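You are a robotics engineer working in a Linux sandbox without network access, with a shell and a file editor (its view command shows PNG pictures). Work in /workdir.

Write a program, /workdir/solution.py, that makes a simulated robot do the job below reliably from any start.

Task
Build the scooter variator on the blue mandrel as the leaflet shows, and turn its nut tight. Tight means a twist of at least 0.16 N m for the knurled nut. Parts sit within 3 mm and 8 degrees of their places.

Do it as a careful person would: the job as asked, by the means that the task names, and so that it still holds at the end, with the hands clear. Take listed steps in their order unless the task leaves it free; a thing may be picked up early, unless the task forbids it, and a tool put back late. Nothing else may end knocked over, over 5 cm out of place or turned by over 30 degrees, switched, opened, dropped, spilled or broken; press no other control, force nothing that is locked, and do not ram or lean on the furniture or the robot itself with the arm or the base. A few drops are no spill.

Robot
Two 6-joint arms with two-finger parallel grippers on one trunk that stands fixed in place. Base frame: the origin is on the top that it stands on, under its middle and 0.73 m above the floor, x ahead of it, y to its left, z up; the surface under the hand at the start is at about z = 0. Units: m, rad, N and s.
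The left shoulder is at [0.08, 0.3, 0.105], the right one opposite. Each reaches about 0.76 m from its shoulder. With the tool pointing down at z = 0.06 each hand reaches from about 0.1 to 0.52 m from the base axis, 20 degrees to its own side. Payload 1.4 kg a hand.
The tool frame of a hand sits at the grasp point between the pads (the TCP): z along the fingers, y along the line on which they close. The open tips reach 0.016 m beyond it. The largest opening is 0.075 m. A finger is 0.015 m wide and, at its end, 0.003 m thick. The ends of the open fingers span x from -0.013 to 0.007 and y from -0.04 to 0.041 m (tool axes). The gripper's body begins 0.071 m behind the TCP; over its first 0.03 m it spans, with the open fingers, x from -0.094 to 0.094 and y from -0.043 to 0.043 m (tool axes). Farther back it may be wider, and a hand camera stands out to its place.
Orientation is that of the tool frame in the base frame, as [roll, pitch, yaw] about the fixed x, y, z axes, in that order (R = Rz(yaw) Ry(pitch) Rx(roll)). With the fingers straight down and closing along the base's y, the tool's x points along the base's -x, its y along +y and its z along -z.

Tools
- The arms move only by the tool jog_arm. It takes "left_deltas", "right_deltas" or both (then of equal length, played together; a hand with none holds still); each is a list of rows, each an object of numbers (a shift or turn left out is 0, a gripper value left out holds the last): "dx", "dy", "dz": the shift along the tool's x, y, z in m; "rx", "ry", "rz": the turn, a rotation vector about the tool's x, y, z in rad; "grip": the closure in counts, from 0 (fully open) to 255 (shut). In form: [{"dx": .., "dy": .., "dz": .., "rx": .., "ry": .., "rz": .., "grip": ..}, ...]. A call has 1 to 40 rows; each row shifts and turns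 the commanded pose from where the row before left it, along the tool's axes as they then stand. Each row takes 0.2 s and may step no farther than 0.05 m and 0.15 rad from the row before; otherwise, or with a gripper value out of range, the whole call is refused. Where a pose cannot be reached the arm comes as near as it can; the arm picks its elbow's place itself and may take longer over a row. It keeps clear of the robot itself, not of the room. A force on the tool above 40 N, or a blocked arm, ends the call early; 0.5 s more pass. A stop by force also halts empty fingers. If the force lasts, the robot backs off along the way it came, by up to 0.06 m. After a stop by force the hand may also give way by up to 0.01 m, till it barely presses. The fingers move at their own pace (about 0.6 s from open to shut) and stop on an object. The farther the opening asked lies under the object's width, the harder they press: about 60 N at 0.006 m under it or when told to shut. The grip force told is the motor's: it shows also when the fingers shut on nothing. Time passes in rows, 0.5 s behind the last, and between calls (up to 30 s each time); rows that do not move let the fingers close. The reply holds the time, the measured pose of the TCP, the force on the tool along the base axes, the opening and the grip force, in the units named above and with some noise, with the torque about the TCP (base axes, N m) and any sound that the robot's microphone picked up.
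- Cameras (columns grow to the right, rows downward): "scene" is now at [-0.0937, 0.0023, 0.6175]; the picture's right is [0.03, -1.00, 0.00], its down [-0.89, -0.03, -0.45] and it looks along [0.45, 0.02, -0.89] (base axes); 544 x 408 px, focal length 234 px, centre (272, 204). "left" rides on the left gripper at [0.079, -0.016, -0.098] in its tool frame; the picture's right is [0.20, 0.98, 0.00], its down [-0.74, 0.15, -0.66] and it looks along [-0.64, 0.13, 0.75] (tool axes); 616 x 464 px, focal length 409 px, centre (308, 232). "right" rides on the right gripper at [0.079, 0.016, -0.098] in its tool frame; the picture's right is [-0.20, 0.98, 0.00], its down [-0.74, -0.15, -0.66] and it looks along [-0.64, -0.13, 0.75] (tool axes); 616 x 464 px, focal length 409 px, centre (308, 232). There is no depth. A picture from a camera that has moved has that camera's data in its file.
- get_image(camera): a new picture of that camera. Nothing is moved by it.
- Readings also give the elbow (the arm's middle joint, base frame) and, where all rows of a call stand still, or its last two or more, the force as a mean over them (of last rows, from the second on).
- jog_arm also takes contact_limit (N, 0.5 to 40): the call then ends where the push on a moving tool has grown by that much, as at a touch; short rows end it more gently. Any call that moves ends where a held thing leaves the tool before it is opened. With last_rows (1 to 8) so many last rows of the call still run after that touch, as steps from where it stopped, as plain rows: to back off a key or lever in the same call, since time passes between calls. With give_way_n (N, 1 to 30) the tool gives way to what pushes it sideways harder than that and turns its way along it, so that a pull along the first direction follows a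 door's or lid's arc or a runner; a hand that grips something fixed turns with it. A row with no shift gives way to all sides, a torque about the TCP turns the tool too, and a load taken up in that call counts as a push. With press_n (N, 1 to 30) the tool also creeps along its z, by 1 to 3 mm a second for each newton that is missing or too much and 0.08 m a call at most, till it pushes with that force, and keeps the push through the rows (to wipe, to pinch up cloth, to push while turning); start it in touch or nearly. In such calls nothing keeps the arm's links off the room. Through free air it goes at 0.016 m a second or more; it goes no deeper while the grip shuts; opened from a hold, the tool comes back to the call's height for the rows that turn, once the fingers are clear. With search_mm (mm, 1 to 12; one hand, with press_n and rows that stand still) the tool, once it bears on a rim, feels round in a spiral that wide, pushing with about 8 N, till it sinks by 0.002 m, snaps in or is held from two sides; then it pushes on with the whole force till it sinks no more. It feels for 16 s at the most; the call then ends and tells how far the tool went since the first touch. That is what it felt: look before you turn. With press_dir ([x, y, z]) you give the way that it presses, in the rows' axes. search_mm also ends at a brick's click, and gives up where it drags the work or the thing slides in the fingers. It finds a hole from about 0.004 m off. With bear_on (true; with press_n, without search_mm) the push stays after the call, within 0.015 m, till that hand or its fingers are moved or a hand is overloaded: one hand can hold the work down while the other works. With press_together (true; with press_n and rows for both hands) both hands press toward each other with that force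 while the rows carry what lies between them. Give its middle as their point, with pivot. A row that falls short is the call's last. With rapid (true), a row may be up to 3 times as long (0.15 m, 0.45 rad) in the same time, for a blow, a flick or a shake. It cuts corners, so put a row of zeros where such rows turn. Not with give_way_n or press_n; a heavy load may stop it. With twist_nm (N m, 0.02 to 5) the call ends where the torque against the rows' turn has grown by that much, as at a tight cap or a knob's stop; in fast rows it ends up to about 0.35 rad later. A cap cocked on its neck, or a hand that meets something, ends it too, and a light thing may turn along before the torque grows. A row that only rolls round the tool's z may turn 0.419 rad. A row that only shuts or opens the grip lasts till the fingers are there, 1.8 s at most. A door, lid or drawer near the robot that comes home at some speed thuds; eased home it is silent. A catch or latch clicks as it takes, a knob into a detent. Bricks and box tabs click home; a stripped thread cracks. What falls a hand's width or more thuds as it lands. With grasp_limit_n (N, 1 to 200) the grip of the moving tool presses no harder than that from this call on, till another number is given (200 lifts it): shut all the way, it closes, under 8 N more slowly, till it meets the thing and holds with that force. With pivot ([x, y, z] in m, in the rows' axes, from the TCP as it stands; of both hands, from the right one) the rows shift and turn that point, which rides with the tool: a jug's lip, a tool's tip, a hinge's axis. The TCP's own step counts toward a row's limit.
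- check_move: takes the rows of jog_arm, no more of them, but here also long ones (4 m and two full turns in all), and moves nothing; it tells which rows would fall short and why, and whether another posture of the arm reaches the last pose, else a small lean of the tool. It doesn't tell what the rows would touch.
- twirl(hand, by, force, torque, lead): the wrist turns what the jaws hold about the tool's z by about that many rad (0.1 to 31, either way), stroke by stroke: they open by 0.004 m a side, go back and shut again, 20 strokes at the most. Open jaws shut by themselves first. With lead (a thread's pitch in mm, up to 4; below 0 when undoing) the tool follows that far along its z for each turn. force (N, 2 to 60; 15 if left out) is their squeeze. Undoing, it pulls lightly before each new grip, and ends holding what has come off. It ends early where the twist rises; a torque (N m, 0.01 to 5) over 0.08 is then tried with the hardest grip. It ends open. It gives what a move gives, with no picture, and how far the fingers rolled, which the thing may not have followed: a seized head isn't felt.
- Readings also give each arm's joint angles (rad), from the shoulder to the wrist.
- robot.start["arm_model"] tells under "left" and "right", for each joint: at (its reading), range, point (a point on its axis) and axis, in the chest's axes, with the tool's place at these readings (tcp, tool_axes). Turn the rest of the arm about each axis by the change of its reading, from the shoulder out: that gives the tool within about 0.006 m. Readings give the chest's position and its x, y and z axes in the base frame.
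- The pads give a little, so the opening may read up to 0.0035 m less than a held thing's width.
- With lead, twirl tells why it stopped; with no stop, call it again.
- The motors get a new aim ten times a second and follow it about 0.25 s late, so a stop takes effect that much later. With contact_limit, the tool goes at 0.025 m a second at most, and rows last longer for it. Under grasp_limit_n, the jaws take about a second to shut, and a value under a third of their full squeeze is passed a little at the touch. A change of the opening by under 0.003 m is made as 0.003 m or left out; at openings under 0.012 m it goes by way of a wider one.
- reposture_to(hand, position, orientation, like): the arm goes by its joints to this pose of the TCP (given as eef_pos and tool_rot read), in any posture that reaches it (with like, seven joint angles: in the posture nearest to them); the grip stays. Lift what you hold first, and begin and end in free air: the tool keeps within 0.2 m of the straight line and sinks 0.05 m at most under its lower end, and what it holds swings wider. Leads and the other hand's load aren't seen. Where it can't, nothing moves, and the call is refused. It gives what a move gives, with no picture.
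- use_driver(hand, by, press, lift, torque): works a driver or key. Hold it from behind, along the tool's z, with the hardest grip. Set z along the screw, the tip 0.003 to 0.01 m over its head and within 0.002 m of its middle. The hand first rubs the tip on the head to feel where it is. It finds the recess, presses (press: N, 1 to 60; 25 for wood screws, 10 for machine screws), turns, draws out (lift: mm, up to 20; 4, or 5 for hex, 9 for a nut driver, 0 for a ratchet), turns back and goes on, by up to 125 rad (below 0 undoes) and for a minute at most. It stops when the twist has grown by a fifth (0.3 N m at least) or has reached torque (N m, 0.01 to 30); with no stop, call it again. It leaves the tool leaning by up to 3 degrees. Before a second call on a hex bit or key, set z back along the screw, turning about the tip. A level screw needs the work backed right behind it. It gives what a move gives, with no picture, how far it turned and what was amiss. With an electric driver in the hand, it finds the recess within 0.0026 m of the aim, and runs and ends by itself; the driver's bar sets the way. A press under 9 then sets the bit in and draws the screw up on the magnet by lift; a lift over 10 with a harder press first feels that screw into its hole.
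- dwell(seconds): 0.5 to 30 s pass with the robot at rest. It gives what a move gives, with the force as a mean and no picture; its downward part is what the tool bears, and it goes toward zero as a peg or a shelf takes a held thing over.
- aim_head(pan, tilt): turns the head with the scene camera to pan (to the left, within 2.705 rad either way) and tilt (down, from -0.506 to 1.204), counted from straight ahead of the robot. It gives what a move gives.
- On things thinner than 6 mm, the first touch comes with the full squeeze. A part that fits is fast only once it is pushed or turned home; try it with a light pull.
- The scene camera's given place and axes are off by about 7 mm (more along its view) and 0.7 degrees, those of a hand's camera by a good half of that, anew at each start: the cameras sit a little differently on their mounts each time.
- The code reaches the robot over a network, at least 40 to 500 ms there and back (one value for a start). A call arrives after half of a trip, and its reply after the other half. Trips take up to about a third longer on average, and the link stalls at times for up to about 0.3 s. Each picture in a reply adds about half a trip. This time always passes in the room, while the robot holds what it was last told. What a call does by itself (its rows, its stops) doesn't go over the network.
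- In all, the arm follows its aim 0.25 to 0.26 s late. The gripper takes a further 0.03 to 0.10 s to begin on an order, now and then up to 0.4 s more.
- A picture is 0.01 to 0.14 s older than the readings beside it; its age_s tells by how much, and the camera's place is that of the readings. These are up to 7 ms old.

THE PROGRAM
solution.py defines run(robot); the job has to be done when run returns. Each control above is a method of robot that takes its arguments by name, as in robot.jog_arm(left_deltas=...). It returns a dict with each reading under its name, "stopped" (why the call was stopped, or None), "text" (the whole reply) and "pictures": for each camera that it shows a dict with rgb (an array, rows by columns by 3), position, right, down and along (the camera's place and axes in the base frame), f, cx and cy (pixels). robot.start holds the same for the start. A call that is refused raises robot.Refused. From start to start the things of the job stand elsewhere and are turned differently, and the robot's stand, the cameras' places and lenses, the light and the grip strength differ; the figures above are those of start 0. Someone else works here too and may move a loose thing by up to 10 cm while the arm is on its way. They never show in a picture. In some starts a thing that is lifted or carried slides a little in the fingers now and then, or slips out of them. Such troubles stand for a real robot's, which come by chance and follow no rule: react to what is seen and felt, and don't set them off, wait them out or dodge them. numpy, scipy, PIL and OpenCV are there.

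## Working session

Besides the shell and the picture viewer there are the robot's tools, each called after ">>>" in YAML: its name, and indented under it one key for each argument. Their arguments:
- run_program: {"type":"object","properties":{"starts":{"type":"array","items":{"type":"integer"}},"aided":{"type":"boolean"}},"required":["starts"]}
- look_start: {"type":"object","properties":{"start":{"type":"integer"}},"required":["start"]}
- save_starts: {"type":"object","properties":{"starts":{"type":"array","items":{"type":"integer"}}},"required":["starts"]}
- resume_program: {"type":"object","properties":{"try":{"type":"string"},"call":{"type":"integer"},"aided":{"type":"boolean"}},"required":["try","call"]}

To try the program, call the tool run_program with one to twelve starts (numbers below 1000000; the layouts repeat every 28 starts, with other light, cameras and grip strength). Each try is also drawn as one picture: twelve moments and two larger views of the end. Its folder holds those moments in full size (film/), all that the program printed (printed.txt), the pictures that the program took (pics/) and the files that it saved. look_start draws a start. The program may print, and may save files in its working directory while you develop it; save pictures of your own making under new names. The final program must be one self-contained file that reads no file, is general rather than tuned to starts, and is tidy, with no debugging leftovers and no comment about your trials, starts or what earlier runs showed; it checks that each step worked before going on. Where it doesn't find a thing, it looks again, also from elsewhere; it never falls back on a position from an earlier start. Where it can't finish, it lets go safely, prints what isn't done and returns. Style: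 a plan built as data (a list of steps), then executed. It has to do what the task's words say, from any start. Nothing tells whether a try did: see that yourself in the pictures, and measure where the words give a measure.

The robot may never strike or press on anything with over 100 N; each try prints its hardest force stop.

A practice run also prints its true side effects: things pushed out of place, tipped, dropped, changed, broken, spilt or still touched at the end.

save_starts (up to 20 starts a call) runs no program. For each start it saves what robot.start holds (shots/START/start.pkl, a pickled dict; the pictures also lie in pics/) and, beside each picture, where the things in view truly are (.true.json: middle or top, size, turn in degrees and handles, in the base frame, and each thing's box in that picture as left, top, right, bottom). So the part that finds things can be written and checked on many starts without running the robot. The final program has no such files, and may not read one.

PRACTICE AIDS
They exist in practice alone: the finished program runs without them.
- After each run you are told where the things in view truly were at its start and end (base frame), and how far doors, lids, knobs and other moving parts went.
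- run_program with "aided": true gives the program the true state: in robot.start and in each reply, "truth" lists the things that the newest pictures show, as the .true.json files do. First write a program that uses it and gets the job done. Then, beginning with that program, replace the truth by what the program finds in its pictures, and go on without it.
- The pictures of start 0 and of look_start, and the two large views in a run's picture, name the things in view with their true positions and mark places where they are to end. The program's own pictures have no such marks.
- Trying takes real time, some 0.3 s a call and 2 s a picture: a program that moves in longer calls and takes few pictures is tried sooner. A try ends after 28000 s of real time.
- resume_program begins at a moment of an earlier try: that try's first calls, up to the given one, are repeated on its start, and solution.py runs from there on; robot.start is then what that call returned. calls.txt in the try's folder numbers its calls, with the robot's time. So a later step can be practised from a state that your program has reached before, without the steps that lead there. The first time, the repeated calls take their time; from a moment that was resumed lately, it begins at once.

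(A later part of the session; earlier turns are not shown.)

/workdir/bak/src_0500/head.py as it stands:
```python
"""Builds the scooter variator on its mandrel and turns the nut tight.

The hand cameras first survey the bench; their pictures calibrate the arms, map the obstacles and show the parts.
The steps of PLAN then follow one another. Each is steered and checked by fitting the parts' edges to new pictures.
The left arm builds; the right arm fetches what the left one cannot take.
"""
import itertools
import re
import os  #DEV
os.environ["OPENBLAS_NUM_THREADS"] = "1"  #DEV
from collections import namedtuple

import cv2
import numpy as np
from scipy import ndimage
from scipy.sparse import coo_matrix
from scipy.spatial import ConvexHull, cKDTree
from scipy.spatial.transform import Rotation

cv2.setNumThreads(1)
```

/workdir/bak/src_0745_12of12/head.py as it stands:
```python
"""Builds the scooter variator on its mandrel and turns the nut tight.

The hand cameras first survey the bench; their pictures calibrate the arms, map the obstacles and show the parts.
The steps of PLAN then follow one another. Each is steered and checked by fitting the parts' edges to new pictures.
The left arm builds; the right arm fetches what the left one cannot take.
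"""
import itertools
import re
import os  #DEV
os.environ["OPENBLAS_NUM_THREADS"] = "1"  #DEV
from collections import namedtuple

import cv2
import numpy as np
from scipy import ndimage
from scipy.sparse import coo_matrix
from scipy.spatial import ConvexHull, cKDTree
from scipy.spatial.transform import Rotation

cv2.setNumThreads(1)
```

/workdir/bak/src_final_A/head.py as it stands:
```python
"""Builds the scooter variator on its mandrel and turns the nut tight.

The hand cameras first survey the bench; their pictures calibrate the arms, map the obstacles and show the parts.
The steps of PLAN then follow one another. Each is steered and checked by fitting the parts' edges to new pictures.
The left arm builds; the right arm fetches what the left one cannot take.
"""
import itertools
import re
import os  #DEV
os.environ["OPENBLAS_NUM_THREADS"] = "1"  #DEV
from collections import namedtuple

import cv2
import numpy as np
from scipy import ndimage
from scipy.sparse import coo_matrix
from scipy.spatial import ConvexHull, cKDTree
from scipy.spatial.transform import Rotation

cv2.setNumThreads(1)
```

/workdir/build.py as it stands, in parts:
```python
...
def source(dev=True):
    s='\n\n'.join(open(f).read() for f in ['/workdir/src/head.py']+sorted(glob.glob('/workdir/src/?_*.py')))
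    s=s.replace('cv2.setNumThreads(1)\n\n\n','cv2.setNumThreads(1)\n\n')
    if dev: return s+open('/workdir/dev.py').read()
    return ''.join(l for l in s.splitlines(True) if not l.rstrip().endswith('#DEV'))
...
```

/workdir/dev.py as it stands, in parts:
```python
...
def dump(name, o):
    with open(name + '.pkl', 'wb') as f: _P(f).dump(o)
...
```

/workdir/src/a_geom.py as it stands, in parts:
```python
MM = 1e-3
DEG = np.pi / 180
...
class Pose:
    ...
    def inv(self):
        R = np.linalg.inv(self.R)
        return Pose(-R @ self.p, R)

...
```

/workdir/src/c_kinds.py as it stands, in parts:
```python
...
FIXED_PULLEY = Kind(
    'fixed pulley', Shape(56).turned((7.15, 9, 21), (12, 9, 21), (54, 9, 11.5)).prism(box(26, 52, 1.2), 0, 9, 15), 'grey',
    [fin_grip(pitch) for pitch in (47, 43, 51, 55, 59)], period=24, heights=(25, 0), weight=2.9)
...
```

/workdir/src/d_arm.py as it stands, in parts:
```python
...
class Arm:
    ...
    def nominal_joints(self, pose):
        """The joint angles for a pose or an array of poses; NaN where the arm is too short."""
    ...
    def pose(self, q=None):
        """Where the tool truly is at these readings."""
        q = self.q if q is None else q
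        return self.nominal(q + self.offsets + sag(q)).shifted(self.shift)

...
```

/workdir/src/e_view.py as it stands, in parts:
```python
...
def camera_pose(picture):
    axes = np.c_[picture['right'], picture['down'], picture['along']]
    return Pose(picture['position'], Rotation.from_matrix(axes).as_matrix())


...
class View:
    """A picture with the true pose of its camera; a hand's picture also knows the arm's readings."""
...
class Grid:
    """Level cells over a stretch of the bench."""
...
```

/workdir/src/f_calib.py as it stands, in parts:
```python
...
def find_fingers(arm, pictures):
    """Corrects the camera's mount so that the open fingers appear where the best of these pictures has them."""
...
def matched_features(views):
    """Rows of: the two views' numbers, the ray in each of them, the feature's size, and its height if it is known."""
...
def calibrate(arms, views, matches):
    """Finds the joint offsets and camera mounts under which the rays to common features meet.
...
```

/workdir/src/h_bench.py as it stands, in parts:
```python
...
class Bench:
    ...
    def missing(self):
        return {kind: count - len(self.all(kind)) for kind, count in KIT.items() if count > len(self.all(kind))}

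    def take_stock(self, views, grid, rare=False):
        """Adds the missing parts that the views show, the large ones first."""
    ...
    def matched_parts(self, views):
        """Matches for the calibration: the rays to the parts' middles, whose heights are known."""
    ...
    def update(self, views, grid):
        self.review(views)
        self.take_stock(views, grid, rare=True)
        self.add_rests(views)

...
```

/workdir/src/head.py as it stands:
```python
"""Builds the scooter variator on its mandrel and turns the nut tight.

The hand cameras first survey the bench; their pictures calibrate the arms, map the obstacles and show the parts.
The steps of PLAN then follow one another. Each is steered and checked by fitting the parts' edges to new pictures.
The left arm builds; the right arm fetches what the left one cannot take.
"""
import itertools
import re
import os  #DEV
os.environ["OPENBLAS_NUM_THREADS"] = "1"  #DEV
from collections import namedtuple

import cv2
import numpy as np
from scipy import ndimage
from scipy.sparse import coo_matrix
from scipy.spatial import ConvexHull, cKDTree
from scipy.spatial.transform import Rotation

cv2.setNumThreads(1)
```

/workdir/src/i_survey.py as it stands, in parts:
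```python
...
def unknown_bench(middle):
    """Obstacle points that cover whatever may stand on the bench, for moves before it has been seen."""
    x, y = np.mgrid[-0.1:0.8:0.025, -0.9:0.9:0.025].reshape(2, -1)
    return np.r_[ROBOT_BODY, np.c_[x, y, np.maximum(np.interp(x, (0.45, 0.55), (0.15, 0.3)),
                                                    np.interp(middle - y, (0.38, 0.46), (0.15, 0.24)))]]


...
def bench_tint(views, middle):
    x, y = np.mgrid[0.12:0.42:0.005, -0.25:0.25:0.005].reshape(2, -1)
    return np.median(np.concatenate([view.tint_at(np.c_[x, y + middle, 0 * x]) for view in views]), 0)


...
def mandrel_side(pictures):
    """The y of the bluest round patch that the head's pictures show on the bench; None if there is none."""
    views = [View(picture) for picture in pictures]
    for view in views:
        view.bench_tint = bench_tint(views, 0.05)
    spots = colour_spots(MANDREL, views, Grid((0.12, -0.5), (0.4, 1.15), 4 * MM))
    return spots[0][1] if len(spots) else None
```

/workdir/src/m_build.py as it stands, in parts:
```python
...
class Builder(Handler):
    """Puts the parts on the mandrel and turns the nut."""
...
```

```bash
cd /workdir; nproc; ls runs/031_start224/pics | grep png | head -80 | tr '\n' ' '; echo; cat src/m_build.py; cat mk.py; cat build.py
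```

```text
2
000_left.png 000_right.png 000_scene.png 004_left.png 015_right.png 021_scene.png 026_left.png 031_left.png 035_left.png 040_left.png 045_left.png 050_left.png 055_left.png 060_left.png 065_left.png 070_left.png 075_left.png 080_left.png 085_left.png 090_left.png 094_left.png 099_left.png 104_left.png 113_right.png 117_right.png 122_right.png 126_right.png 131_right.png 135_right.png 140_right.png 145_right.png 149_right.png 154_right.png 158_right.png 163_right.png 167_right.png 172_right.png 180_left.png 184_left.png 189_left.png 193_left.png 197_left.png 202_left.png 206_left.png 210_left.png 215_left.png 219_left.png 223_left.png 228_left.png 232_left.png 240_right.png 244_right.png 248_right.png 252_right.png 258_right.png 263_right.png 267_right.png 271_right.png 276_right.png 280_right.png 288_left.png 292_left.png 296_left.png 300_left.png 305_left.png 309_left.png 313_left.png 317_left.png 322_left.png 326_left.png 330_left.png 334_left.png 342_right.png 346_right.png 350_right.png 355_right.png 359_right.png 363_right.png 367_right.png 371_right.png 
# ---------------------------------------------------------------- building

THREAD_LEAD = 1.75 * MM / (2 * np.pi)
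PULLEY_HANDLES = grips(4, (40, 0, 44), (0, 1, 0), -UP, (20, 0, 40, -20, -40), (3,)) + [
    grip for side in (1, -1) for grip in grips(4, (-44.2, 0, 28), (side, 0, 0), -UP, (20, 0, 40), (2,), 0.2)]
POST_ABOVE_SEAT = 14.5 * MM
RIMS = {FIXED_PULLEY: SHAFT_TOP - 9 * MM, SLIDING_PULLEY: SEATS[BOSS] + BOSS.shape.height}
ASIDES = [(0, 0), *ring(1.3 * MM, 4), *ring(2.6 * MM, 6, 0.5)]
HELD_UP = 3.3 * MM
TIGHT_TWIST = 0.25


class Builder(Handler):
    """Puts the parts on the mandrel and turns the nut."""

    def goal(self, kind):
        seats = self.seats(kind)
        if kind not in SEATS:
            seats = [seat for _, seat in self.caught(kind)[:1]] or seats
            return Goal(alike(kind, seats), 33 * MM, 5 * MM if kind is ROLLER else 3 * MM)
        lift = SHAFT_TOP + 8 * MM - SEATS[kind]
        if kind is NUT:
            return Goal(Pose.stack([seats[0] @ spin(bearing(seats[0].p - self.left.base) + 35 * DEG - seats[0].yaw)]), lift)
        return Goal(alike(kind, seats), lift, lift / 3)

    def fetch(self, kind):
        """Brings a part of this kind over the stack; tells how to put it on its seat."""
        arm, goals = self.left, [self.goal(kind)]
        if not arm.held:
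            if kind is FIXED_PULLEY:
                self.see_fins(self.bench.all(kind)[0])
            part, plan = self.prepare(kind, goals[0])
            goals.insert(0, narrowed(goals[0], plan.place.part))
            note('plan', kind.name, kind.grips.index(plan.grip), round(plan.cost, 2), plan.place.spare, arm.joints(plan.pick.tool), arm.joints(plan.place.tool))  #DEV
            if kind.large:
                arm.grip(plan.grip.width + OPENING)
                self.travel(arm, plan.place.tool.raised(goals[0].lift + 4 * MM))
                arm.settle(plan.place.tool.raised(goals[0].lift), tries=1, anew=True)
                self.see_stack(arm.look())
            self.pick(arm, part, plan)
        place = self.place_for_held(arm, *goals, goals[-1]._replace(drop=goals[-1].drop + 4 * MM))
        arm.mishaps.append(place.tool)
        self.travel(arm, place.tool.raised(goals[0].lift + 4 * MM), stay_above=True)
        arm.way_out = [arm.pose()]
        return place

    def aim(self, arm, place, lift, within, aside=(0, 0)):
        """Brings the held part over its seat or so many mm aside, by pictures that show both; tells how to put it there."""
        part, kind, tool = arm.held, arm.held.kind, place.tool
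        for attempt in range(7):
            view, wanted = arm.look(), tool @ arm.in_hand
            self.see_hold(arm, view)
            if not kind.large:
                self.see_stack(view, part)
            seat = nearest_alike(kind, self.seats(kind), wanted)
            tool, over = seat @ arm.in_hand.inv(), self.above(seat.shifted(seat.R[:, :2] @ aside * MM), lift)
            error = (over(kind.shape.middle) - part.middle) @ rot_z(-arm.side * arm.q[0])
            askew = norm((seat - part.pose)[3:])
            note('aim', error * 1e3, round(askew / DEG, 1))  #DEV
            if attempt and (abs(error) < (*within, 2.5 * MM)).all() and askew < 2 * DEG:
                break
            if attempt == 0:
                arm.go_straight((over @ arm.in_hand.inv()).raised(5 * MM))
            arm.settle(over @ arm.in_hand.inv(), within, arm.in_hand(kind.shape.middle), anew=attempt == 0)
        else:
            if norm(error[:2]) > 3 * MM:
                raise Trouble(f'the {kind.name} does not come over its seat')
        better = plan_place(arm, arm.hold(), narrowed(self.goal(kind), seat), self.bench.obstacles(part))
        return better if better.tool else place._replace(tool=tool, part=seat)

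    def sink(self, arm, tool, height):
        """Lowers the tool to a height over this pose; tells by how much it is held up."""
        arm.go_straight(self.above(tool, height), 4 * MM)
        note('sink', round(height * 1e3), (arm.pose() - self.above(tool, height)) * 1e3, _R.last['left_contact_force'])  #DEV
        return (arm.pose().p - self.above(tool, height).p)[2]

    def wiggle_down(self, arm, tool, height):
        """Lowers the held ring to a height, wiggling it for as long as that helps; tells by how much it is held up."""
        before, short = np.inf, self.sink(arm, tool, height)
        while HELD_UP < short < before - MM:
            press = self.above(tool, max(height - 2 * MM, height + short - 7 * MM))
            arm.follow([arm.joints(press.shifted([*xy, 0])) for xy in [*ring(4 * MM, 10), (0, 0)]])
            before, short = short, self.sink(arm, tool, height)
        return short

    def lower(self, arm, tool, heights):
        """Lowers the held ring down the shaft through these heights; where it sticks, it starts anew, a little aside."""
        for height in heights:
            asides, aim = list(ASIDES), tool
            while (short := self.wiggle_down(arm, aim, height)) > HELD_UP:
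                if not asides:
                    raise Trouble(f'the {arm.held.kind.name} does not go down the shaft')
                aim = tool.shifted([*asides.pop(0), 0])
                arm.go_straight(self.above(aim, height + short + 9 * MM), 4 * MM)
                arm.settle(self.above(aim, height + short + 4 * MM), (0.7 * MM, 0.7 * MM), tries=3, learn=0)
            tool = aim.shifted((arm.pose().p - self.above(aim, height).p) * [0.5, 0.5, 0])

    def thread(self, arm, place):
        """Takes the held ring down the shaft to its seat."""
        top = RIMS.get(arm.held.kind, SHAFT_TOP) - SEATS[arm.held.kind]
        place = self.aim(arm, place, top + 5 * MM, (0.9 * MM, 0.8 * MM))
        self.lower(arm, place.tool, [*np.arange(top - 7 * MM, place.spare + 3 * MM, -10 * MM), place.spare])
        return place

    def nest(self, arm, place):
        """Lowers the held roller into its pocket."""
        for height in np.array([1.5, 1.5, 2.5, 3.5, 5]) * MM:
            place = self.aim(arm, place, 18 * MM, (0.8 * MM, 0.6 * MM))
            if self.sink(arm, place.tool, min(place.spare, height)) < 3 * MM:
                return place
            arm.retreat(self.above(place.tool, 22 * MM), 6 * MM)
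        raise Trouble('the roller does not go into its pocket')

    def stroke_in(self, arm, roller):
        """Strokes a roller that leans in its pocket with the shut fingers, from its low end to its high one."""
        place = plan_place(arm, ROLLER.grips[0], self.goal(ROLLER), self.bench.obstacles(roller))
        if not place.tool:
            raise lost(roller, 'is caught out of reach')
        on_pulley = self.mandrel.pose.inv() @ place.tool @ Pose([0, 0, -9 * MM])
        uphill = unit(roller.pose.R[:, 2] * roller.pose.R[2, 2] * [1, 1, 0])
        arm.grip(0)
        self.travel(arm, self.above(self.mandrel.pose @ on_pulley, 25 * MM))
        for attempt in range(2):
            arm.settle(self.above(self.mandrel.pose @ on_pulley, 15 * MM).shifted(-5 * MM * uphill), anew=attempt == 0)
            self.see_stack(arm.look(), roller)
        tool = self.mandrel.pose @ on_pulley
        arm.way_out = [self.above(tool, 20 * MM)]
        self.sink(arm, tool.shifted(-5 * MM * uphill), -1 * MM)
        self.sink(arm, tool.shifted(7 * MM * uphill), -2 * MM)
        arm.retreat(arm.way_out.pop())
        self.see_seated(roller, arm.look())

    def straddle(self, arm, place):
        """Lowers the held slide over its post, leans it on the post and lets it down into the notch."""
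        for entrance in ((-2, 0), (-3.5, 0), (-3, 1.5), (-3, -1.5), (-1, 0)):
            place = self.aim(arm, place, POST_ABOVE_SEAT + 3 * MM, (0.8 * MM, 0.7 * MM), entrance)
            tool, level = place.tool, place.part.R[:, :2] * MM
            if self.sink(arm, tool.shifted(level @ entrance), POST_ABOVE_SEAT - 5 * MM) < 2.5 * MM:
                for lean in ((2.5, 0), (4, 1.5), (4, -1.5), (1, 0)):
                    leaning = tool.shifted(level @ np.add(lean, (0, entrance[1])))
                    arm.go_straight(self.above(leaning, POST_ABOVE_SEAT - 4 * MM), 2 * MM)
                    if self.sink(arm, leaning, place.spare) + place.spare / 2 < HELD_UP:
                        return place
            if CFG.get('peek'): self.see_hold(arm, arm.look())  #DEV
            arm.retreat(arm.pose().raised(12 * MM), 6 * MM)
        raise Trouble('the slide does not go onto its post')

    def put_on(self, kind, count=1):
        """Takes parts of this kind to their seats till so many are on the stack."""
        arm = self.left
        while len(self.bench.all(kind, True)) < count:
            if kind not in SEATS:
                self.bring_seat_in_reach(kind)
            leaning = [part for part, _ in self.caught(kind)[:1] if kind is ROLLER and abs(part.pose.R[2, 2]) > 0.15]
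            if leaning:
                self.stroke_in(arm, *leaning)
                continue
            place = {ROLLER: self.nest, SLIDE: self.straddle}.get(kind, self.thread)(arm, self.fetch(kind))
            part = arm.held
            part.pose, way_out = place.part, arm.way_out
            self.let_go(arm, 20 * MM)
            if kind is not FIXED_PULLEY:
                arm.way_out = way_out
            self.see_seated(part, arm.look())
            arm.mishaps = []
            arm.retreat(arm.pose().raised(max(self.goal(kind).lift - 20 * MM if kind in SEATS else 0, 15 * MM)), 14 * MM)
            arm.way_out = []

    def inspect(self, kind):
        """Looks at all the parts of this kind from several sides, and puts anew any that is not in its seat."""
        for _ in range(3):
            self.put_on(kind, KIT[kind])
            views = self.stack_views()
            for part in self.bench.all(kind) if views else ():
                part.fitted = False
                if not self.find_on_stack(part, views):
                    raise lost(part, 'has left its seat')
            if not self.bench.all(kind, False):
                return
        raise Trouble(f'a {kind.name} does not stay in its seat')

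    # ------------------------------------------------ turning things on the shaft

    def turned(self, pose, turn, lead=0.0):
        """The pose, taken round the shaft (clockwise from above if turn > 0) and down the thread."""
        base = self.mandrel.pose
        return base @ Pose(-turn * lead * UP, rot_z(-turn)) @ base.inv() @ pose

    def stroke(self, tool, turn, lead=0.0, step=0.1):
        """The joint readings, as far as the arm has them, that take the tool round the shaft."""
        angles = np.linspace(0, turn, int(abs(turn) / step) + 2)[1:]
        path = self.left.joints(Pose.stack([self.turned(tool, angle, lead) for angle in angles]))
        return list(path[:np.argmax(np.r_[self.left.leeway(path), -1] < 0.02)])

    def turning_hold(self, part, choices, turn):
        """The best hold on a part of the stack from which the hand can turn it so far; its tool is None if there is none."""
        def judge(tool):
            return crowding(min(self.left.clearance(self.left.joints(self.turned(tool, share * turn).raised(lift)),
                                                    choices[0].width + OPENING, obstacles if share == 0 else others)
                                for share in (0, 0.5, 1) for lift in (0, 20 * MM))), 0.0

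        obstacles, others = self.bench.obstacles(), self.bench.obstacles(*self.turning_parts())
        poses = alike(part.kind, [part.pose])
        tools = Pose.stack([poses[k] @ grip.tool for grip in choices for k in range(len(poses.p))])
        costs = np.max([strain(self.left, self.turned(tools, share * turn), (0, 25 * MM * UP))
                        for share in np.linspace(0, 1, 5)], 0)
        return best_hold(self.left, costs + np.repeat([grip.cost for grip in choices], len(poses.p)), tools, judge, 3.0)

    def turning_parts(self):
        return [part for part in self.riders() if part.kind in (SLIDING_PULLEY, ROLLER, RAMP_PLATE, SLIDE)]

    def turn(self, part, choices, turn, along):
        """Turns a part of the stack, and some others along with it; tells whether the arm has a way to."""
        arm, hold = self.left, self.turning_hold(part, choices, turn)
        if not hold.tool:
            return False
        on_part, arm.width = part.pose.inv() @ hold.tool, choices[0].width
        arm.grip(arm.width + OPENING)
        self.travel(arm, self.above(hold.tool, 25 * MM))
        arm.settle(self.above(hold.tool, 20 * MM), anew=True)
        self.see_stack(arm.look())
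        tool = part.pose @ on_part
        arm.way_out = [self.above(tool, 25 * MM)]
        arm.go_straight(tool, 6 * MM)
        arm.settle(tool, tries=2, learn=0.1)
        arm.grip(0, grasp_limit_n=15)
        arm.way_out = [self.above(self.turned(tool, turn), 25 * MM)]
        arm.follow(self.stroke(arm.pose(), turn))
        arm.grip(arm.width + LET_GO, grasp_limit_n=200)
        for other in along:
            other.pose = self.turned(other.pose, turn)
        arm.retreat(arm.way_out.pop())
        self.see_stack(arm.look())
        return True

    def bring_seat_in_reach(self, kind):
        """Turns the sliding pulley, by a post, its wall or the ramp plate, till the arm reaches a free seat well."""
        def awkwardness(turn):
            goal = self.goal(kind)
            around = np.concatenate([others] + [self.turned(part.pose, turn)(part.kind.shape.skin) for part in along])
            return plainest_place(self.left, kind, goal._replace(poses=self.turned(goal.poses, turn)), around).cost

        along = self.turning_parts()
        others = nearby(self.bench.obstacles(*along), self.surveyed.p)
        handle, = self.bench.all(RAMP_PLATE, True) or self.bench.all(SLIDING_PULLEY)
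        if kind is SLIDE and not self.bench.all(SLIDE, True) or (now := awkwardness(0)) < (1.2 if kind is ROLLER else 0.9):
            return
        cost, rest = min((awkwardness(turn * DEG) + abs(turn) / 600, turn) for turn in range(-150, 181, 30))
        note('turn', rest, now, cost)  #DEV
        for stroke in (90, 90, 60, 60, 60, 30, 30, 30) if cost < now - 0.1 else ():
            turn = np.clip(rest, -stroke, stroke)
            if turn and self.turn(handle, PULLEY_HANDLES if kind is ROLLER else RAMP_PLATE.grips, turn * DEG, along):
                rest -= turn

    def true_up_ramp(self):
        """Turns the ramp plate till the posts stand in the middle of its notches."""
        (ramp,), (pulley,) = self.bench.all(RAMP_PLATE), self.bench.all(SLIDING_PULLEY)
        for _ in range(4):
            askew = wrap(ramp.pose.yaw - pulley.pose.yaw, RAMP_PLATE.period)
            note('ramp askew', askew / DEG)  #DEV
            if abs(askew) < 1.3 * DEG or not self.turn(ramp, RAMP_PLATE.grips, askew, [ramp]):
                break

    def start_nut(self):
        """Sets the nut on the thread and turns it in by a stroke."""
        arm = self.left
        if self.bench.all(NUT, True):
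            return
        place = self.aim(arm, self.fetch(NUT), SHAFT_TOP + 5 * MM - SEATS[NUT], (0.8 * MM, 0.7 * MM))
        self.lower(arm, place.tool, [10 * MM])
        path = self.stroke(self.above(place.tool, 6 * MM), 100 * DEG, THREAD_LEAD)
        arm.follow(path)
        arm.go_straight(arm.pose().raised(0.5 * MM))
        arm.held.pose = arm.pose() @ arm.in_hand
        self.let_go(arm, 20 * MM, [arm.joints(arm.pose(q).raised(4 * MM)) for q in path[::-2]])
        self.see_nut(arm.look())
        arm.mishaps = []

    def turn_nut(self, tool, turn, squeeze):
        """One stroke on the nut, and the way back; tells whether the twist of a tight nut stopped it."""
        arm, path = self.left, self.stroke(tool, turn, THREAD_LEAD, 0.08)
        arm.way_out = [self.above(tool, 25 * MM)]
        arm.settle(tool, (1.5 * MM, 1.5 * MM), tries=2, learn=0)
        arm.grip(0, grasp_limit_n=squeeze)
        if not arm.is_holding():
            raise Trouble('the nut was missed')
        reply = arm.follow(path, twist_nm=TIGHT_TWIST)
        done = int(np.argmin([abs(q - arm.q).max() for q in path]))
        note('stroke', done, len(path), round(arm.gap * 1e3, 1), (arm.pose() - arm.pose(path[done])) * 1e3, reply['left_ft_torque'], reply['left_grasp_force'], reply['stopped'])  #DEV
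        arm.grip(arm.width + 16 * MM, grasp_limit_n=200)
        arm.follow(path[:done:2][::-1] + [arm.joints(tool)])
        arm.anchor()
        return bool(reply['stopped'])

    def tighten(self):
        """Turns the nut down, stroke by stroke, till it is in its seat and its twist stops the hand again and again.

        The fingers squeeze harder where the strokes go on for longer than the thread does.
        """
        self.start_nut()
        arm, (nut,) = self.left, self.bench.all(NUT)
        for turn in np.array([140, 110, 80, 50]) * DEG:
            hold = self.turning_hold(nut, NUT.grips, turn)
            if hold.tool:
                break
        else:
            raise Trouble('the nut is out of reach')
        on_axis, arm.width = Pose(nut.pose.p).inv() @ hold.tool, NUT.grips[0].width
        stops, last_way = 0, 0.0
        arm.grip(arm.width + 16 * MM)
        self.travel(arm, self.above(hold.tool, 20 * MM))
        arm.go_straight(self.above(hold.tool, 3 * MM))
        for _ in range(int(60 / turn)):
            height = self.see_nut(arm.look())
            squeeze = float(np.interp(last_way, (1.4 * MM, 5 * MM), (30, 60)))
            stopped = self.turn_nut(Pose(nut.pose.p) @ on_axis, turn, squeeze)
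            stops = stops + 1 if stopped and height < 2.5 * MM else 0
            last_way += turn * THREAD_LEAD * (height < 2 * MM and not stopped)
            if stops >= (2 if height < 1.2 * MM else 4):
                return
        raise Trouble('the nut does not get tight')
"python mk.py EXTRA.py '{cfg}': dev build with an extra script appended"
import build,sys
s=build.source()
if sys.argv[1]!='-': s+=open(sys.argv[1]).read()
open('solution.py','w').write(s);open('cfg.json','w').write(sys.argv[2])
import glob,sys
def source(dev=True):
    s='\n\n'.join(open(f).read() for f in ['/workdir/src/head.py']+sorted(glob.glob('/workdir/src/?_*.py')))
    s=s.replace('cv2.setNumThreads(1)\n\n\n','cv2.setNumThreads(1)\n\n')
    if dev: return s+open('/workdir/dev.py').read()
    return ''.join(l for l in s.splitlines(True) if not l.rstrip().endswith('#DEV'))
if __name__=='__main__': open('/workdir/solution.py','w').write(source('final' not in sys.argv))
```

```bash
cd /workdir && cat > rp.py <<'E'
"offline replay of a survey from a final-build run's pictures"
import sys,glob,re,json,pickle,time,types
import numpy as np
from PIL import Image
import build
S=types.ModuleType('S'); sys.modules['S']=S
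exec(compile(build.source(False),'sol','exec'),S.__dict__)
globals().update({k:v for k,v in S.__dict__.items() if not k.startswith('__')})
np.set_printoptions(precision=1,suppress=True,linewidth=200)
def pic(f):
    d=json.load(open(f.replace('.png','.json'))); d['rgb']=np.array(Image.open(f).convert('RGB')); return d
def num(f): return int(re.findall(r'(\d+)_[a-z]+.png',f)[0])
class R:
    class Refused(Exception): pass
def load(run,start):
    r=R(); r.start=pickle.load(open(f'shots/{start}/start.pkl','rb'))
    b=Builder(r)
    fs=sorted(glob.glob(f'runs/{run}_start{start}/pics/*.png'),key=num)
    fs=[f for f in fs if num(f)>0]
    for arm in b.arms:
        f=[f for f in fs if arm.name in f.split('/')[-1]][0]; fs.remove(f)
        find_fingers(arm,[r.start['pictures'][arm.name],pic(f)])
    sc=[f for f in fs if 'scene' in f][0]; fs.remove(sc)
    b.middle=mandrel_side([r.start['pictures']['scene'],pic(sc)])
    b.grid=Grid((-0.05, b.middle - 0.45), (0.72, 0.85), 2 * MM)
    b.bench.clutter=unknown_bench(b.middle)
    return b,fs
def view(b,f,gap=0.0):
    arm=b.left if 'left' in f.split('/')[-1] else b.right
    p=pic(f); arm.q=arm.nominal_joints(camera_pose(p)@arm.given_mount.inv()); arm.gap=gap
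    v=View(p,arm); v.name=f.split('/')[-1]; return v
def tours(fs):
    out=[]
    for f in fs:
        k='left' in f.split('/')[-1]
        if out and out[-1][0]==k: out[-1][1].append(f)
        else: out.append((k,[f]))
    return [o[1] for o in out]
def show(b,tag=''):
    print('--',tag,'missing',[k.name for k in b.bench.missing()])
    for a in b.arms: print('  ',a.name,'off',a.offsets*1e3,'shift',a.shift*1e3,'mount',(a.mount-a.rough_mount)*1e3)
    for p in b.bench.parts: print('    ',p.kind.name,p.middle*1e3,round(p.pose.yaw/DEG),round(p.pose.R[2,2],2))
def first(b,fs):
    T=tours(fs); views=[]
    for arm,t in zip(b.arms,T):
        own=[view(b,f) for f in t]
        arm.bench_tint=bench_tint(own,b.middle)
        for v in own: v.bench_tint=arm.bench_tint
        views+=own
    return T,views
E
cat > r1.py <<'E'
from rp import *
b,fs=load('031',224)
print(b.middle,[len(t) for t in tours(fs)])
T,views=first(b,fs)
t=time.time()
matches=matched_features(views); calibrate(b.arms,views,matches)
b.bench.take_stock(views,b.grid); show(b,'stock')
calibrate(b.arms,views,np.r_[matches,b.bench.matched_parts(views)])
b.bench.update(views,b.grid); show(b,'update'); print(time.time()-t)
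more=[]
for k in range(3):
    if b.bench.missing():
        more+=[view(b,f) for f in T[2+2*k]+T[3+2*k]]
        b.bench.update(more,b.grid); show(b,f'round {k}')
b.robot=None
for a in b.arms: a.robot=None
pickle.dump((b.arms,views,more,matches,T),open('x224.pkl','wb'))
print([ (p.kind.name,p.pose.p*1e3) for p in b.bench.parts if p.kind is FIXED_PULLEY])
E
timeout 500 python r1.py
```

```text
0.03600000000000003 [17, 14, 13, 10, 12, 9, 12, 9, 43]
-- stock missing ['mandrel', 'sliding pulley', 'slide']
   left off [ -2.5  28.6   5.8  38.1 -26.  -29.6] shift [12.   4.8  3.4] mount [ -0.8   0.3   1.3   4.4 -11.6 -12.2]
   right off [   1.4    6.7   -6.8 -100.2   -0.   -10. ] shift [-27.4  -3.    9.5] mount [ 0.9 -0.3 -0.1 -0.7 -2.8 -6.6]
     ramp plate [ 357.4 -177.3   11.9] 24 1.0
     fixed pulley [399.6 121.3  41.8] 3 1.0
     roller [267.4 -95.2   9.1] 146 0.0
     nut [ 261.5 -250.7    8.1] -1 1.0
     roller [279.4 -39.3  10.4] 25 0.0
     spacer [149.8 -17.4  10.7] 1 1.0
     roller [ 72.3 -27.7  16.9] 44 0.0
     roller [420.2 -20.5   9.6] 79 0.0
     slide [447.7  29.9   9.7] -6 1.0
     slide [359.4   0.3   9.9] 108 1.0
     boss [344.4 297.1  18.2] -2 1.0
     roller [  14. -140.   17.] 26 0.0
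     roller [ 113.2 -165.     9.8] 153 0.0
     shim [245.6 141.5  18.9] 2 1.0
-- update missing ['mandrel', 'sliding pulley', 'slide']
   left off [ -1.9  28.8   6.4  36.  -26.2 -29.3] shift [11.7  5.3  2.9] mount [ -1.1   0.3   1.3   4.5 -10.  -12.9]
   right off [   2.1    7.6   -6.3 -102.4    1.3   -9.9] shift [-27.9  -3.3   9.2] mount [ 1.  -0.3 -0.  -0.6 -2.8 -7. ]
     ramp plate [ 357.6 -177.5   11.4] 24 1.0
     fixed pulley [398.8 121.8  40.3] 3 1.0
     roller [267.5 -95.4   8.6] 146 0.0
     nut [ 261.6 -250.9    7.6] 0 1.0
     roller [279.2 -39.2  10. ] 26 0.0
     spacer [150.  -17.6   9.7] 0 1.0
     roller [ 72.2 -27.7  16.3] 44 0.0
     roller [420.2 -20.6   9.3] 79 0.0
     slide [447.8  29.8   9.4] -6 1.0
     slide [359.5   0.2   9.7] 108 1.0
     boss [344.8 297.1  17.5] -1 1.0
     roller [  13.  -139.6   17.5] 26 0.0
     roller [ 112.9 -165.3    9.6] 153 0.0
     shim [245.9 141.3  18.3] -6 1.0
     pulley rest [399.6 121.8  22. ] 0 1.0
     shim rest [246.6 142.1   7.5] 91 1.0
66.65038299560547
-- round 0 missing ['mandrel', 'sliding pulley', 'boss']
   left off [ -1.9  28.8   6.4  36.  -26.2 -29.3] shift [11.7  5.3  2.9] mount [ -1.1   0.3   1.3   4.5 -10.  -12.9]
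   right off [   2.1    7.6   -6.3 -102.4    1.3   -9.9] shift [-27.9  -3.3   9.2] mount [ 1.  -0.3 -0.  -0.6 -2.8 -7. ]
     ramp plate [ 357.  -178.3   11. ] 24 1.0
     fixed pulley [398.8 121.8  40.3] 3 1.0
     roller [269.2 -92.1  16. ] 148 0.0
     nut [ 261.4 -250.6    8.7] -3 1.0
     roller [278.9 -40.3  10.1] 23 0.0
     spacer [150.5 -17.5   7.4] 0 1.0
     roller [ 74.2 -26.8  16.6] 45 0.0
     roller [418.1 -20.8  15.5] 80 0.0
     slide [446.8  27.8   9.4] -7 1.0
     slide [358.3  -0.3  11.2] 108 1.0
     roller [  15.  -139.    16.7] 28 0.0
     roller [ 115.7 -165.1   15.8] 153 0.0
     shim [245.9 141.3  18.3] -6 1.0
     pulley rest [399.6 121.8  22. ] 0 1.0
     shim rest [246.6 142.1   7.5] 91 1.0
     slide [ 112.4 -119.2    9.3] -112 1.0
-- round 1 missing ['sliding pulley', 'boss']
   left off [ -1.9  28.8   6.4  36.  -26.2 -29.3] shift [11.7  5.3  2.9] mount [ -1.1   0.3   1.3   4.5 -10.  -12.9]
   right off [   2.1    7.6   -6.3 -102.4    1.3   -9.9] shift [-27.9  -3.3   9.2] mount [ 1.  -0.3 -0.  -0.6 -2.8 -7. ]
     ramp plate [ 357.1 -178.6   12.2] 24 1.0
     fixed pulley [398.8 121.8  40.3] 3 1.0
     roller [266.8 -94.6  15.4] 146 0.0
     nut [ 261.  -250.4    6.7] -5 1.0
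     roller [279.4 -38.7   8.8] 25 0.0
     spacer [148.6 -17.3   9.4] 0 1.0
     roller [ 72.9 -29.1  15.9] 45 0.0
     roller [417.6 -21.4  15.9] 80 0.0
     slide [446.7  27.7   9.1] -7 1.0
     slide [358.1  -1.1  11.1] 109 1.0
     roller [  14.9 -139.9    9.6] 29 0.0
     roller [ 113.3 -167.1    9.3] 154 0.0
     shim [245.9 141.3  18.3] -6 1.0
     pulley rest [399.6 121.8  22. ] 0 1.0
     shim rest [246.6 142.1   7.5] 91 1.0
     slide [ 111.9 -119.3    9.9] -112 1.0
     mandrel [217.   33.3  70.2] -3 1.0
-- round 2 missing []
   left off [ -1.9  28.8   6.4  36.  -26.2 -29.3] shift [11.7  5.3  2.9] mount [ -1.1   0.3   1.3   4.5 -10.  -12.9]
   right off [   2.1    7.6   -6.3 -102.4    1.3   -9.9] shift [-27.9  -3.3   9.2] mount [ 1.  -0.3 -0.  -0.6 -2.8 -7. ]
     ramp plate [ 356.9 -177.5   12.6] 24 1.0
     fixed pulley [398.8 121.8  40.3] 3 1.0
     roller [267.4 -95.    9.1] 146 0.0
     nut [ 260.9 -250.5    7.1] -1 1.0
     roller [279.3 -38.8   9. ] 25 0.0
     spacer [149.1 -18.5  10.8] 0 1.0
     roller [ 71.7 -26.9   8.6] 44 0.0
     roller [417.5 -20.8  15.7] 79 0.0
     slide [446.7  27.5   8.6] -6 1.0
     slide [358.9  -1.7   9.6] 109 1.0
     roller [  14.6 -140.4    9.7] 28 0.0
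     roller [ 113.7 -166.6    9.6] 154 0.0
     shim [245.9 141.3  18.3] -6 1.0
     pulley rest [399.6 121.8  22. ] 0 1.0
     shim rest [246.6 142.1   7.5] 91 1.0
     slide [ 111.9 -119.3    9.8] -112 1.0
     mandrel [217.   33.3  70.2] -3 1.0
     sliding pulley [239.1 261.2  28.1] 26 1.0
     boss [349.6 296.4  18.1] 0 1.0
[('fixed pulley', array([398.8, 121.8,  29.8]))]
```

```bash
cd /workdir && cat src/c_kinds.py src/g_fit.py
```

```text
# ---------------------------------------------------------------- the parts

SHAFT_TOP = 0.13
SIDEWAYS, OVERTURNED = rot_x(90 * DEG), rot_x(180 * DEG)
Grip = namedtuple('Grip', 'tool width cost')


def grips(width, centre, closing, approach, pitches, depths, cost=0.0):
    """Grips across a width (mm) at a centre. They pitch about the closing line; the tips reach a depth past the centre."""
    axes = np.c_[np.cross(closing, approach), closing, approach]
    return [Grip(Pose(np.multiply(centre, MM), axes @ rot_y(-pitch * DEG)) @ Pose([0, 0, (depth - 15.5) * MM]),
                 width * MM, cost + 0.004 * abs(pitch - pitches[0]) + 0.06 * abs(depth - depths[0]))
            for pitch in pitches for depth in depths]


def from_above(width, height, depths, closing=(0, 1, 0), cost=0.0):
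    return grips(width, (0, 0, height), closing, -UP, (20, 10, 0, 30, 40, 50, -10, -20, -30, -40), depths, cost)


def when_lying(width, height):
    """Slanted grips by which a ring that lies on its side can be set upright."""
    return [grip for side in (1, -1)
            for grip in grips(width, (0, 0, height), (0, 1, 0), -UP, side * np.array([55, 65, 75]), (3,), 0.5)]


def all_round(width, centre, closing, depths, cost):
    """Grips from every side that is square to the closing line."""
    return [grip for pitch in range(0, 360, 15)
            for grip in grips(width, centre, closing, np.roll(closing, 1), (pitch,), depths, cost)]


def fin_grip(pitch):
    """A grip across three fins of the fixed pulley; the fingers' straight edges slant in under its rim."""
    axes = rot_y(-(90 + pitch) * DEG)
    return Grip(Pose([0.0492, 0, 0.009], axes) @ Pose([-0.008, 0, -0.0045]), 0.0445, 0.04 * abs(pitch - 47))


class Kind:
    """A sort of part.

    It looks the same when it is turned by its period about z, and also overturned if it is reversible.
    It is mostly found in one of its usual attitudes, but may fall into a rare one.
    It lies at one of its heights (mm), and weighs about so many newtons.
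    """

    def __init__(self, name, shape, colour, grips=(), period=0, reversible=False, usual=(np.eye(3),), rare=(),
                 heights=(0,), weight=0.2):
        self.name, self.shape, self.colour, self.grips, self.period = name, shape.done(), colour, grips, period * DEG
        self.usual, self.rare, self.heights, self.weight = usual, rare, np.multiply(heights, MM), weight
        self.large = shape.radius > 30 * MM
        self.likenesses = Pose.stack([self.centred(rot_z(angle * DEG) @ flip).shifted(shape.middle)
                                      for angle in np.arange(0, 360, period or 10)
                                      for flip in (np.eye(3), OVERTURNED)[:1 + reversible]])

    def centred(self, R):
        return Pose(-R @ self.shape.middle, R)

    def resting(self, R, xy=(0, 0), height=0.0):
        """The pose in which it lies with these axes on a level support."""
        pose = self.centred(R)
        return pose.shifted([*xy, height - pose(self.shape.points)[:, 2].min()])

    def settled(self, pose):
        """The pose into which it tips on the bench when it is let go."""
        ups = [R[2] @ like for R in self.usual + self.rare for like in self.likenesses.R]
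        up = pose.R @ max(ups, key=lambda up: pose.R[2] @ up)
        return self.resting(exp(unit(np.cross(up, UP)) * angle_between(up, UP)) @ pose.R, pose(self.shape.middle)[:2])

    def stances(self, attitudes, xy, heights):
        step = min(15 * DEG, 3 * MM / self.shape.radius)
        return [self.resting(rot_z(yaw) @ R, xy, height) for R in attitudes for height in heights for yaw in
                np.arange(0, self.period + 1e-6 if abs(R[2, 2]) > 0.5 else 2 * np.pi if self.period else np.pi, step)]


def tube(bore, radius, height, chamfer, sort=Shape):
    return sort(int(radius) + 2).turned((bore, 0, height), (radius - chamfer, 0, height),
                                        (radius, chamfer, height - chamfer))


MANDREL = Kind('mandrel', Shape(57).turned(
    (0, 0, 130), (5.05, 0, 130), (5.05, 0, 127.2), (5.9, 0, 127.2), (5.9, 0, 110), (6.95, 0, 108.3), (6.95, 0, 42.4),
    (15, 0, 42.4), (15, 0, 25), (53, 0, 25), (55, 0, 23)), 'blue')
FIXED_PULLEY = Kind(
    'fixed pulley', Shape(56).turned((7.15, 9, 21), (12, 9, 21), (54, 9, 11.5)).prism(box(26, 52, 1.2), 0, 9, 15), 'grey',
    [fin_grip(pitch) for pitch in (47, 43, 51, 55, 59)], period=24, heights=(25, 0), weight=2.9)
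SHIM = Kind('shim', tube(7.4, 12, 4, 0.1), 'gold', from_above(24, 2, (4, 2.5, 1)), reversible=True, heights=(15, 0))
BOSS = Kind('boss', tube(7.2, 12, 34, 0.8), 'grey', from_above(24, 23, (8,)) + when_lying(24, 21), reversible=True,
            rare=(SIDEWAYS,), weight=0.7)
SLIDING_PULLEY = Kind(
    'sliding pulley', Shape(56).turned((12.2, 0, 32), (16, 0.8, 32), (17, 1, 31), (17, 1, 12.5), (43, 6.6, 12.5),
                                       (43, 6.6, 30.7), (45.5, 7.2, 30.7), (45.5, 7.2, 12.3), (54, 9, 12.3))
    .prism([(16.2, 0), (40.6, -14.1), (43, 0), (40.6, 14.1)], 12.5, 22, 6)
    .prism(box(32, 42.5, 8.1), 12.5, np.array([12.6, 24, 24, 12.6]), 6, 30 * DEG)
    .prism(box(36, 44, 1.9), 12.5, 46.5, 3), 'grey',
    [grip for angle in range(0, 120, 10) for grip in from_above(34, 28, (3,), rot_z(angle * DEG)[:, 1])], period=120,
    weight=2.8)
ROLLER = Kind(
    'roller', tube(2.3, 10, 15, 0.8, Barrel).circle(7, 0).circle(7, 15), 'orange',
    grips(15, (0, 0, 7.5), UP, (1, 0, 0), (0,), (-1, 0.5, -2.5)) + grips(15, (0, 0, 7.5), UP, (1, 0, 0), (0,), (-4.5,), 0.8)
    + [grip for pitch in range(0, 180, 10) for grip in grips(20, (0, 0, 7.5), (0, 1, 0), -UP, (pitch,), (4, 2), 0.6)],
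    reversible=True, usual=(SIDEWAYS, np.eye(3)), heights=(0, 7))
RAMP_PLATE = Kind(
    'ramp plate', Shape(43).turned((7.1, 0, 18), (13, 0, 18)).prism(notched_disc(41.6, 29.6, 7.05), 5, 7.5).circle(13, 7.5),
    'gold', [grip for angle in range(0, 120, 10) for grip in from_above(26, 14, (4, 2), rot_z(angle * DEG)[:, 1])],
    period=120, weight=1.0)
SLIDE_FACE = [(9.5, 17), (9.5, 8), (6.5, 8), (6.5, 1.2), (5.3, 0), (3.55, 0), (2.35, 1.2)]
SLIDE = Kind(
    'slide', Shape(13).prism(slotted(-6, 5.8, 9.5, -0.5, 2.35), 8, 17, edges=False)
    .prism(slotted(-6, 5.8, 6.5, -0.5, 2.35), 1.2, 8, edges=False)
    .traced([(-6, 0, 17), (-6, 9.5, 17), (5.8, 9.5, 17), (5.8, 2.35, 17), (-0.5, 2.35, 17), (-0.5, 0, 17)],
            [(5.8, y, z) for y, z in SLIDE_FACE + [(2.35, 17)]], [(-6, y, z) for y, z in SLIDE_FACE + [(0, 1.4)]],
            [(-6, 9.5, 8), (5.8, 9.5, 8)], [(-6, 6.5, 1.2), (5.8, 6.5, 1.2)],
            [(-0.5, 2.35, 17), (-0.5, 2.35, 1.4), (-0.5, 0, 1.4)]), 'white',
    [grip for side in (1, -1) for grip in from_above(19, 12.5, (2.5, 1), (0, side, 0))
     + all_round(19, (0, 0, 12), (0, side, 0), (0,), 0.5) + all_round(12, (0, 0, 10), (side, 0, 0), (2, 0), 1.0)]
    + [grip for angle in (17, -17, 163, -163) for grip in from_above(21.5, 12.5, (2.5,), rot_z(angle * DEG)[:, 1], 1.4)],
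    period=360, rare=(OVERTURNED, rot_y(90 * DEG), rot_y(-90 * DEG), SIDEWAYS, SIDEWAYS.T))
SPACER = Kind('spacer', tube(7.5, 13, 10, 0.3), 'grey', from_above(26, 5.5, (4, 2)) + when_lying(26, 7), reversible=True,
              rare=(SIDEWAYS,))
NUT = Kind('nut', tube(6, 16, 14, 0.8), 'grey', from_above(32, 8, (5, 3)) + when_lying(32, 9), reversible=True,
           rare=(SIDEWAYS,), weight=0.6)

PULLEY_REST = Kind('pulley rest', Shape(33).turned((0, 0, 44), (7, 0, 44), (7, 0, 25), (19, 0, 25), (19, 0, 8), (32, 0, 8)),
                   'wood')
SHIM_REST = Kind('shim rest', Shape(30).prism(box(-22, 22, 18), 0, 3).prism(box(-4.5, 4.5, 18), 3, 15), 'wood', period=180)
RACK = Kind('rack', Shape(82).prism(box(-72, 72, 36), 0, 8).prism(np.add(box(-72, 72, 2), (0, 10)), 8, 10, 2)
            .prism(np.add(box(-72, 72, 2), (0, 30)), 8, 10, 2), 'wood', period=180)

KIT = {MANDREL: 1, SLIDING_PULLEY: 1, FIXED_PULLEY: 1, RAMP_PLATE: 1, ROLLER: 6, SHIM: 1, NUT: 1, SPACER: 1, BOSS: 1,
       SLIDE: 3}


class Part:
    """A thing on the bench. It may be fitted to the stack, staged for the left arm, caught aloft on the stack, or lost."""

    def __init__(self, kind, pose):
        self.kind, self.pose, self.score = kind, pose, 0.0
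        self.fitted = self.staged = self.aloft = self.lost = False

    @property
    def middle(self):
        return self.pose(self.kind.shape.middle)

    def support(self):
        """The height of the usual support that it lies on."""
        lowest = self.pose(self.kind.shape.points)[:, 2].min()
        return self.kind.heights[abs(self.kind.heights - lowest).argmin()]

    def is_usual(self):
        return any(self.pose.R[2] @ (R[2] @ like) > 0.9 for R in self.kind.usual for like in self.kind.likenesses.R)
# ---------------------------------------------------------------- fitting shapes to pictures

LEVEL = np.eye(3)[:2]


def freedom(shift, turn, axes=np.eye(3)):
    """How far a pose may be off along (mm) and about (degrees) these axes, as the columns of a matrix of twists."""
    return np.kron(np.eye(2), axes) * np.r_[np.multiply(shift, MM), np.multiply(turn, DEG)]


def nudge_about(pose, twist, pivot):
    return Pose(pivot).nudged(twist) @ pose.shifted(-pivot)


def visible_edges(shape, pose, view, screens, margin=0.7 * MM):
    """The shape's edge points and tangents, in its own frame, that the view shows past the screens (shape, pose)."""
    points, tangents = shape.outline(pose.inv()(view.camera.p))
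    seen = view.shows(pose(points), margin)
    for screen, place in screens:
        seen[seen] = ~screen.hides(place.inv()(pose(points[seen])), place.inv()(view.camera.p))
    seen &= norm(np.cross(tangents, unit(points - pose.inv()(view.camera.p)))) > 0.2
    return points[seen], tangents[seen]


def in_picture(view, pose, points, tangents):
    pixels = view.project(pose(points))
    return pixels, unit((view.project(pose(points + 1e-4 * tangents)) - pixels)[:, ::-1] * [1e3, -1e3])


def screens_before(shape, pose, view, screens):
    """Those of the screens that may hide something of the shape."""
    middle, size = pose(shape.middle), shape.radius + shape.height / 2
    return [(screen, place) for screen, place in screens
            if screen.hull.hides(place.inv()([middle]), place.inv()(view.camera.p), size)[0]]


def search(shape, poses, views, reach, screens=(), axes=LEVEL):
    """Shifts the poses along two axes, within reach, to where their edges fit well; gives these poses, the best first."""
    step = np.clip(reach / 9, 0.6 * MM, max(1.2 * MM, shape.radius / 12))
    line = step * np.arange(-round(reach / step), round(reach / step) + 1)
    shifts = np.array(list(itertools.product(line, line))) @ axes
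    sums, counts = np.zeros((len(poses), len(shifts))), np.zeros(len(poses))
    middle = poses[0](shape.middle)
    for view in views:
        moves = view.project(middle + shifts) - view.project(middle)
        edges = Edges(view, np.concatenate([pose(shape.hull.corners) for pose in poses]), abs(moves).max() + 6)
        field = edges.softened(max(0.5, 0.45 * step * view.f / norm(middle - view.camera.p)))
        near, outlined = screens_before(shape, poses[0], view, screens), None
        for k, pose in enumerate(poses):
            if outlined is None or norm(pose.p - outlined.p) > 5 * MM or (pose.R * outlined.R).sum() < 2.985:
                outlined, (points, tangents) = pose, visible_edges(shape, pose, view, near, min(reach / 2, 2 * MM))
            every = len(points) // 300 + 1
            if len(points):
                pixels, normals = in_picture(view, pose, points[::every], tangents[::every])
                sums[k] += every * edges.sample(field, pixels[:, None] + moves, normals)[0].sum(0)
                counts[k] += len(points)
    scores = sums / (counts + 0.3 * counts.max() + 1)[:, None]
    peaks = scores == ndimage.maximum_filter(scores.reshape(-1, len(line), len(line)), (1, 5, 5)).reshape(scores.shape)
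    return [poses[k].shifted(shifts[j]) for k, j in np.argwhere(peaks)[np.argsort(-scores[peaks])[:8]]]


Fit = namedtuple('Fit', 'pose score count')


def fit(shape, pose, views, free, screens=(), reaches=(4, 3, 2, 2, 1.5, 1.5), guess=None):
    """Moves the pose, as far as it is free, till the shape's edges lie on those in the pictures.

    With several views, each may also be a little off by itself. The guess, if given, is the middle of the freedom.
    """
    pivot, guess = (guess or pose)(shape.middle), guess or pose
    values = np.zeros(6 + 2 * len(views))
    values[:6] = np.linalg.lstsq(free, pose.shifted(-pivot) @ Pose(guess.inv()(pivot)) - Pose(R=guess.R), 1e-6)[0]
    edges = [Edges(view, pose(shape.hull.corners), 20) for view in views]
    near = [screens_before(shape, pose, view, screens) for view in views]
    slack = max(1.2, views[0].f * MM / norm(views[0].camera.p - pivot)) * (len(views) > 1)
    for turn, reach in enumerate(reaches):
        if turn % 3 == 0:
            seen = [visible_edges(shape, pose, view, screens) for view, screens in zip(views, near)]
        matrix, vector, qualities = np.eye(len(values)), -values, []
        for k, (view, (points, tangents)) in enumerate(zip(views, seen)):
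            if len(points):
                own = np.r_[:6, 6 + 2 * k, 7 + 2 * k]
                pixels, normals = in_picture(view, pose, points, tangents)
                miss, quality = edges[k].nearest(pixels + slack * values[own[6:]], normals, reach)
                local = (pose(points) - view.camera.p) @ view.camera.R
                pull = np.c_[normals, -(normals * local[:, :2]).sum(1) / local[:, 2]] * view.f / local[:, 2:]
                pull = pull @ view.camera.R.T
                slopes = np.c_[np.c_[pull, np.cross(pose(points) - pose(shape.middle), pull)] @ free, slack * normals]
                weighted = slopes.T * quality / (1 + (2 * miss / reach) ** 2)
                matrix[np.ix_(own, own)] += weighted @ slopes
                vector[own] += weighted @ miss
                qualities.append(quality)
        values = values + np.linalg.solve(matrix, vector)
        pose = nudge_about(guess, free @ values[:6], pivot)
    qualities = np.concatenate([[], *qualities])
    return Fit(pose, qualities.sum() / (len(qualities) + 10), len(qualities))


def locate(shape, poses, views, reach, free, screens=(), axes=LEVEL, count=4, **options):
    """The best of the fits that begin at the likeliest shifts of these poses."""
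    return max((fit(shape, pose, views, free, screens, **options)
                for pose in search(shape, poses, views, reach, screens, axes)[:count]), key=lambda found: found.score)
```

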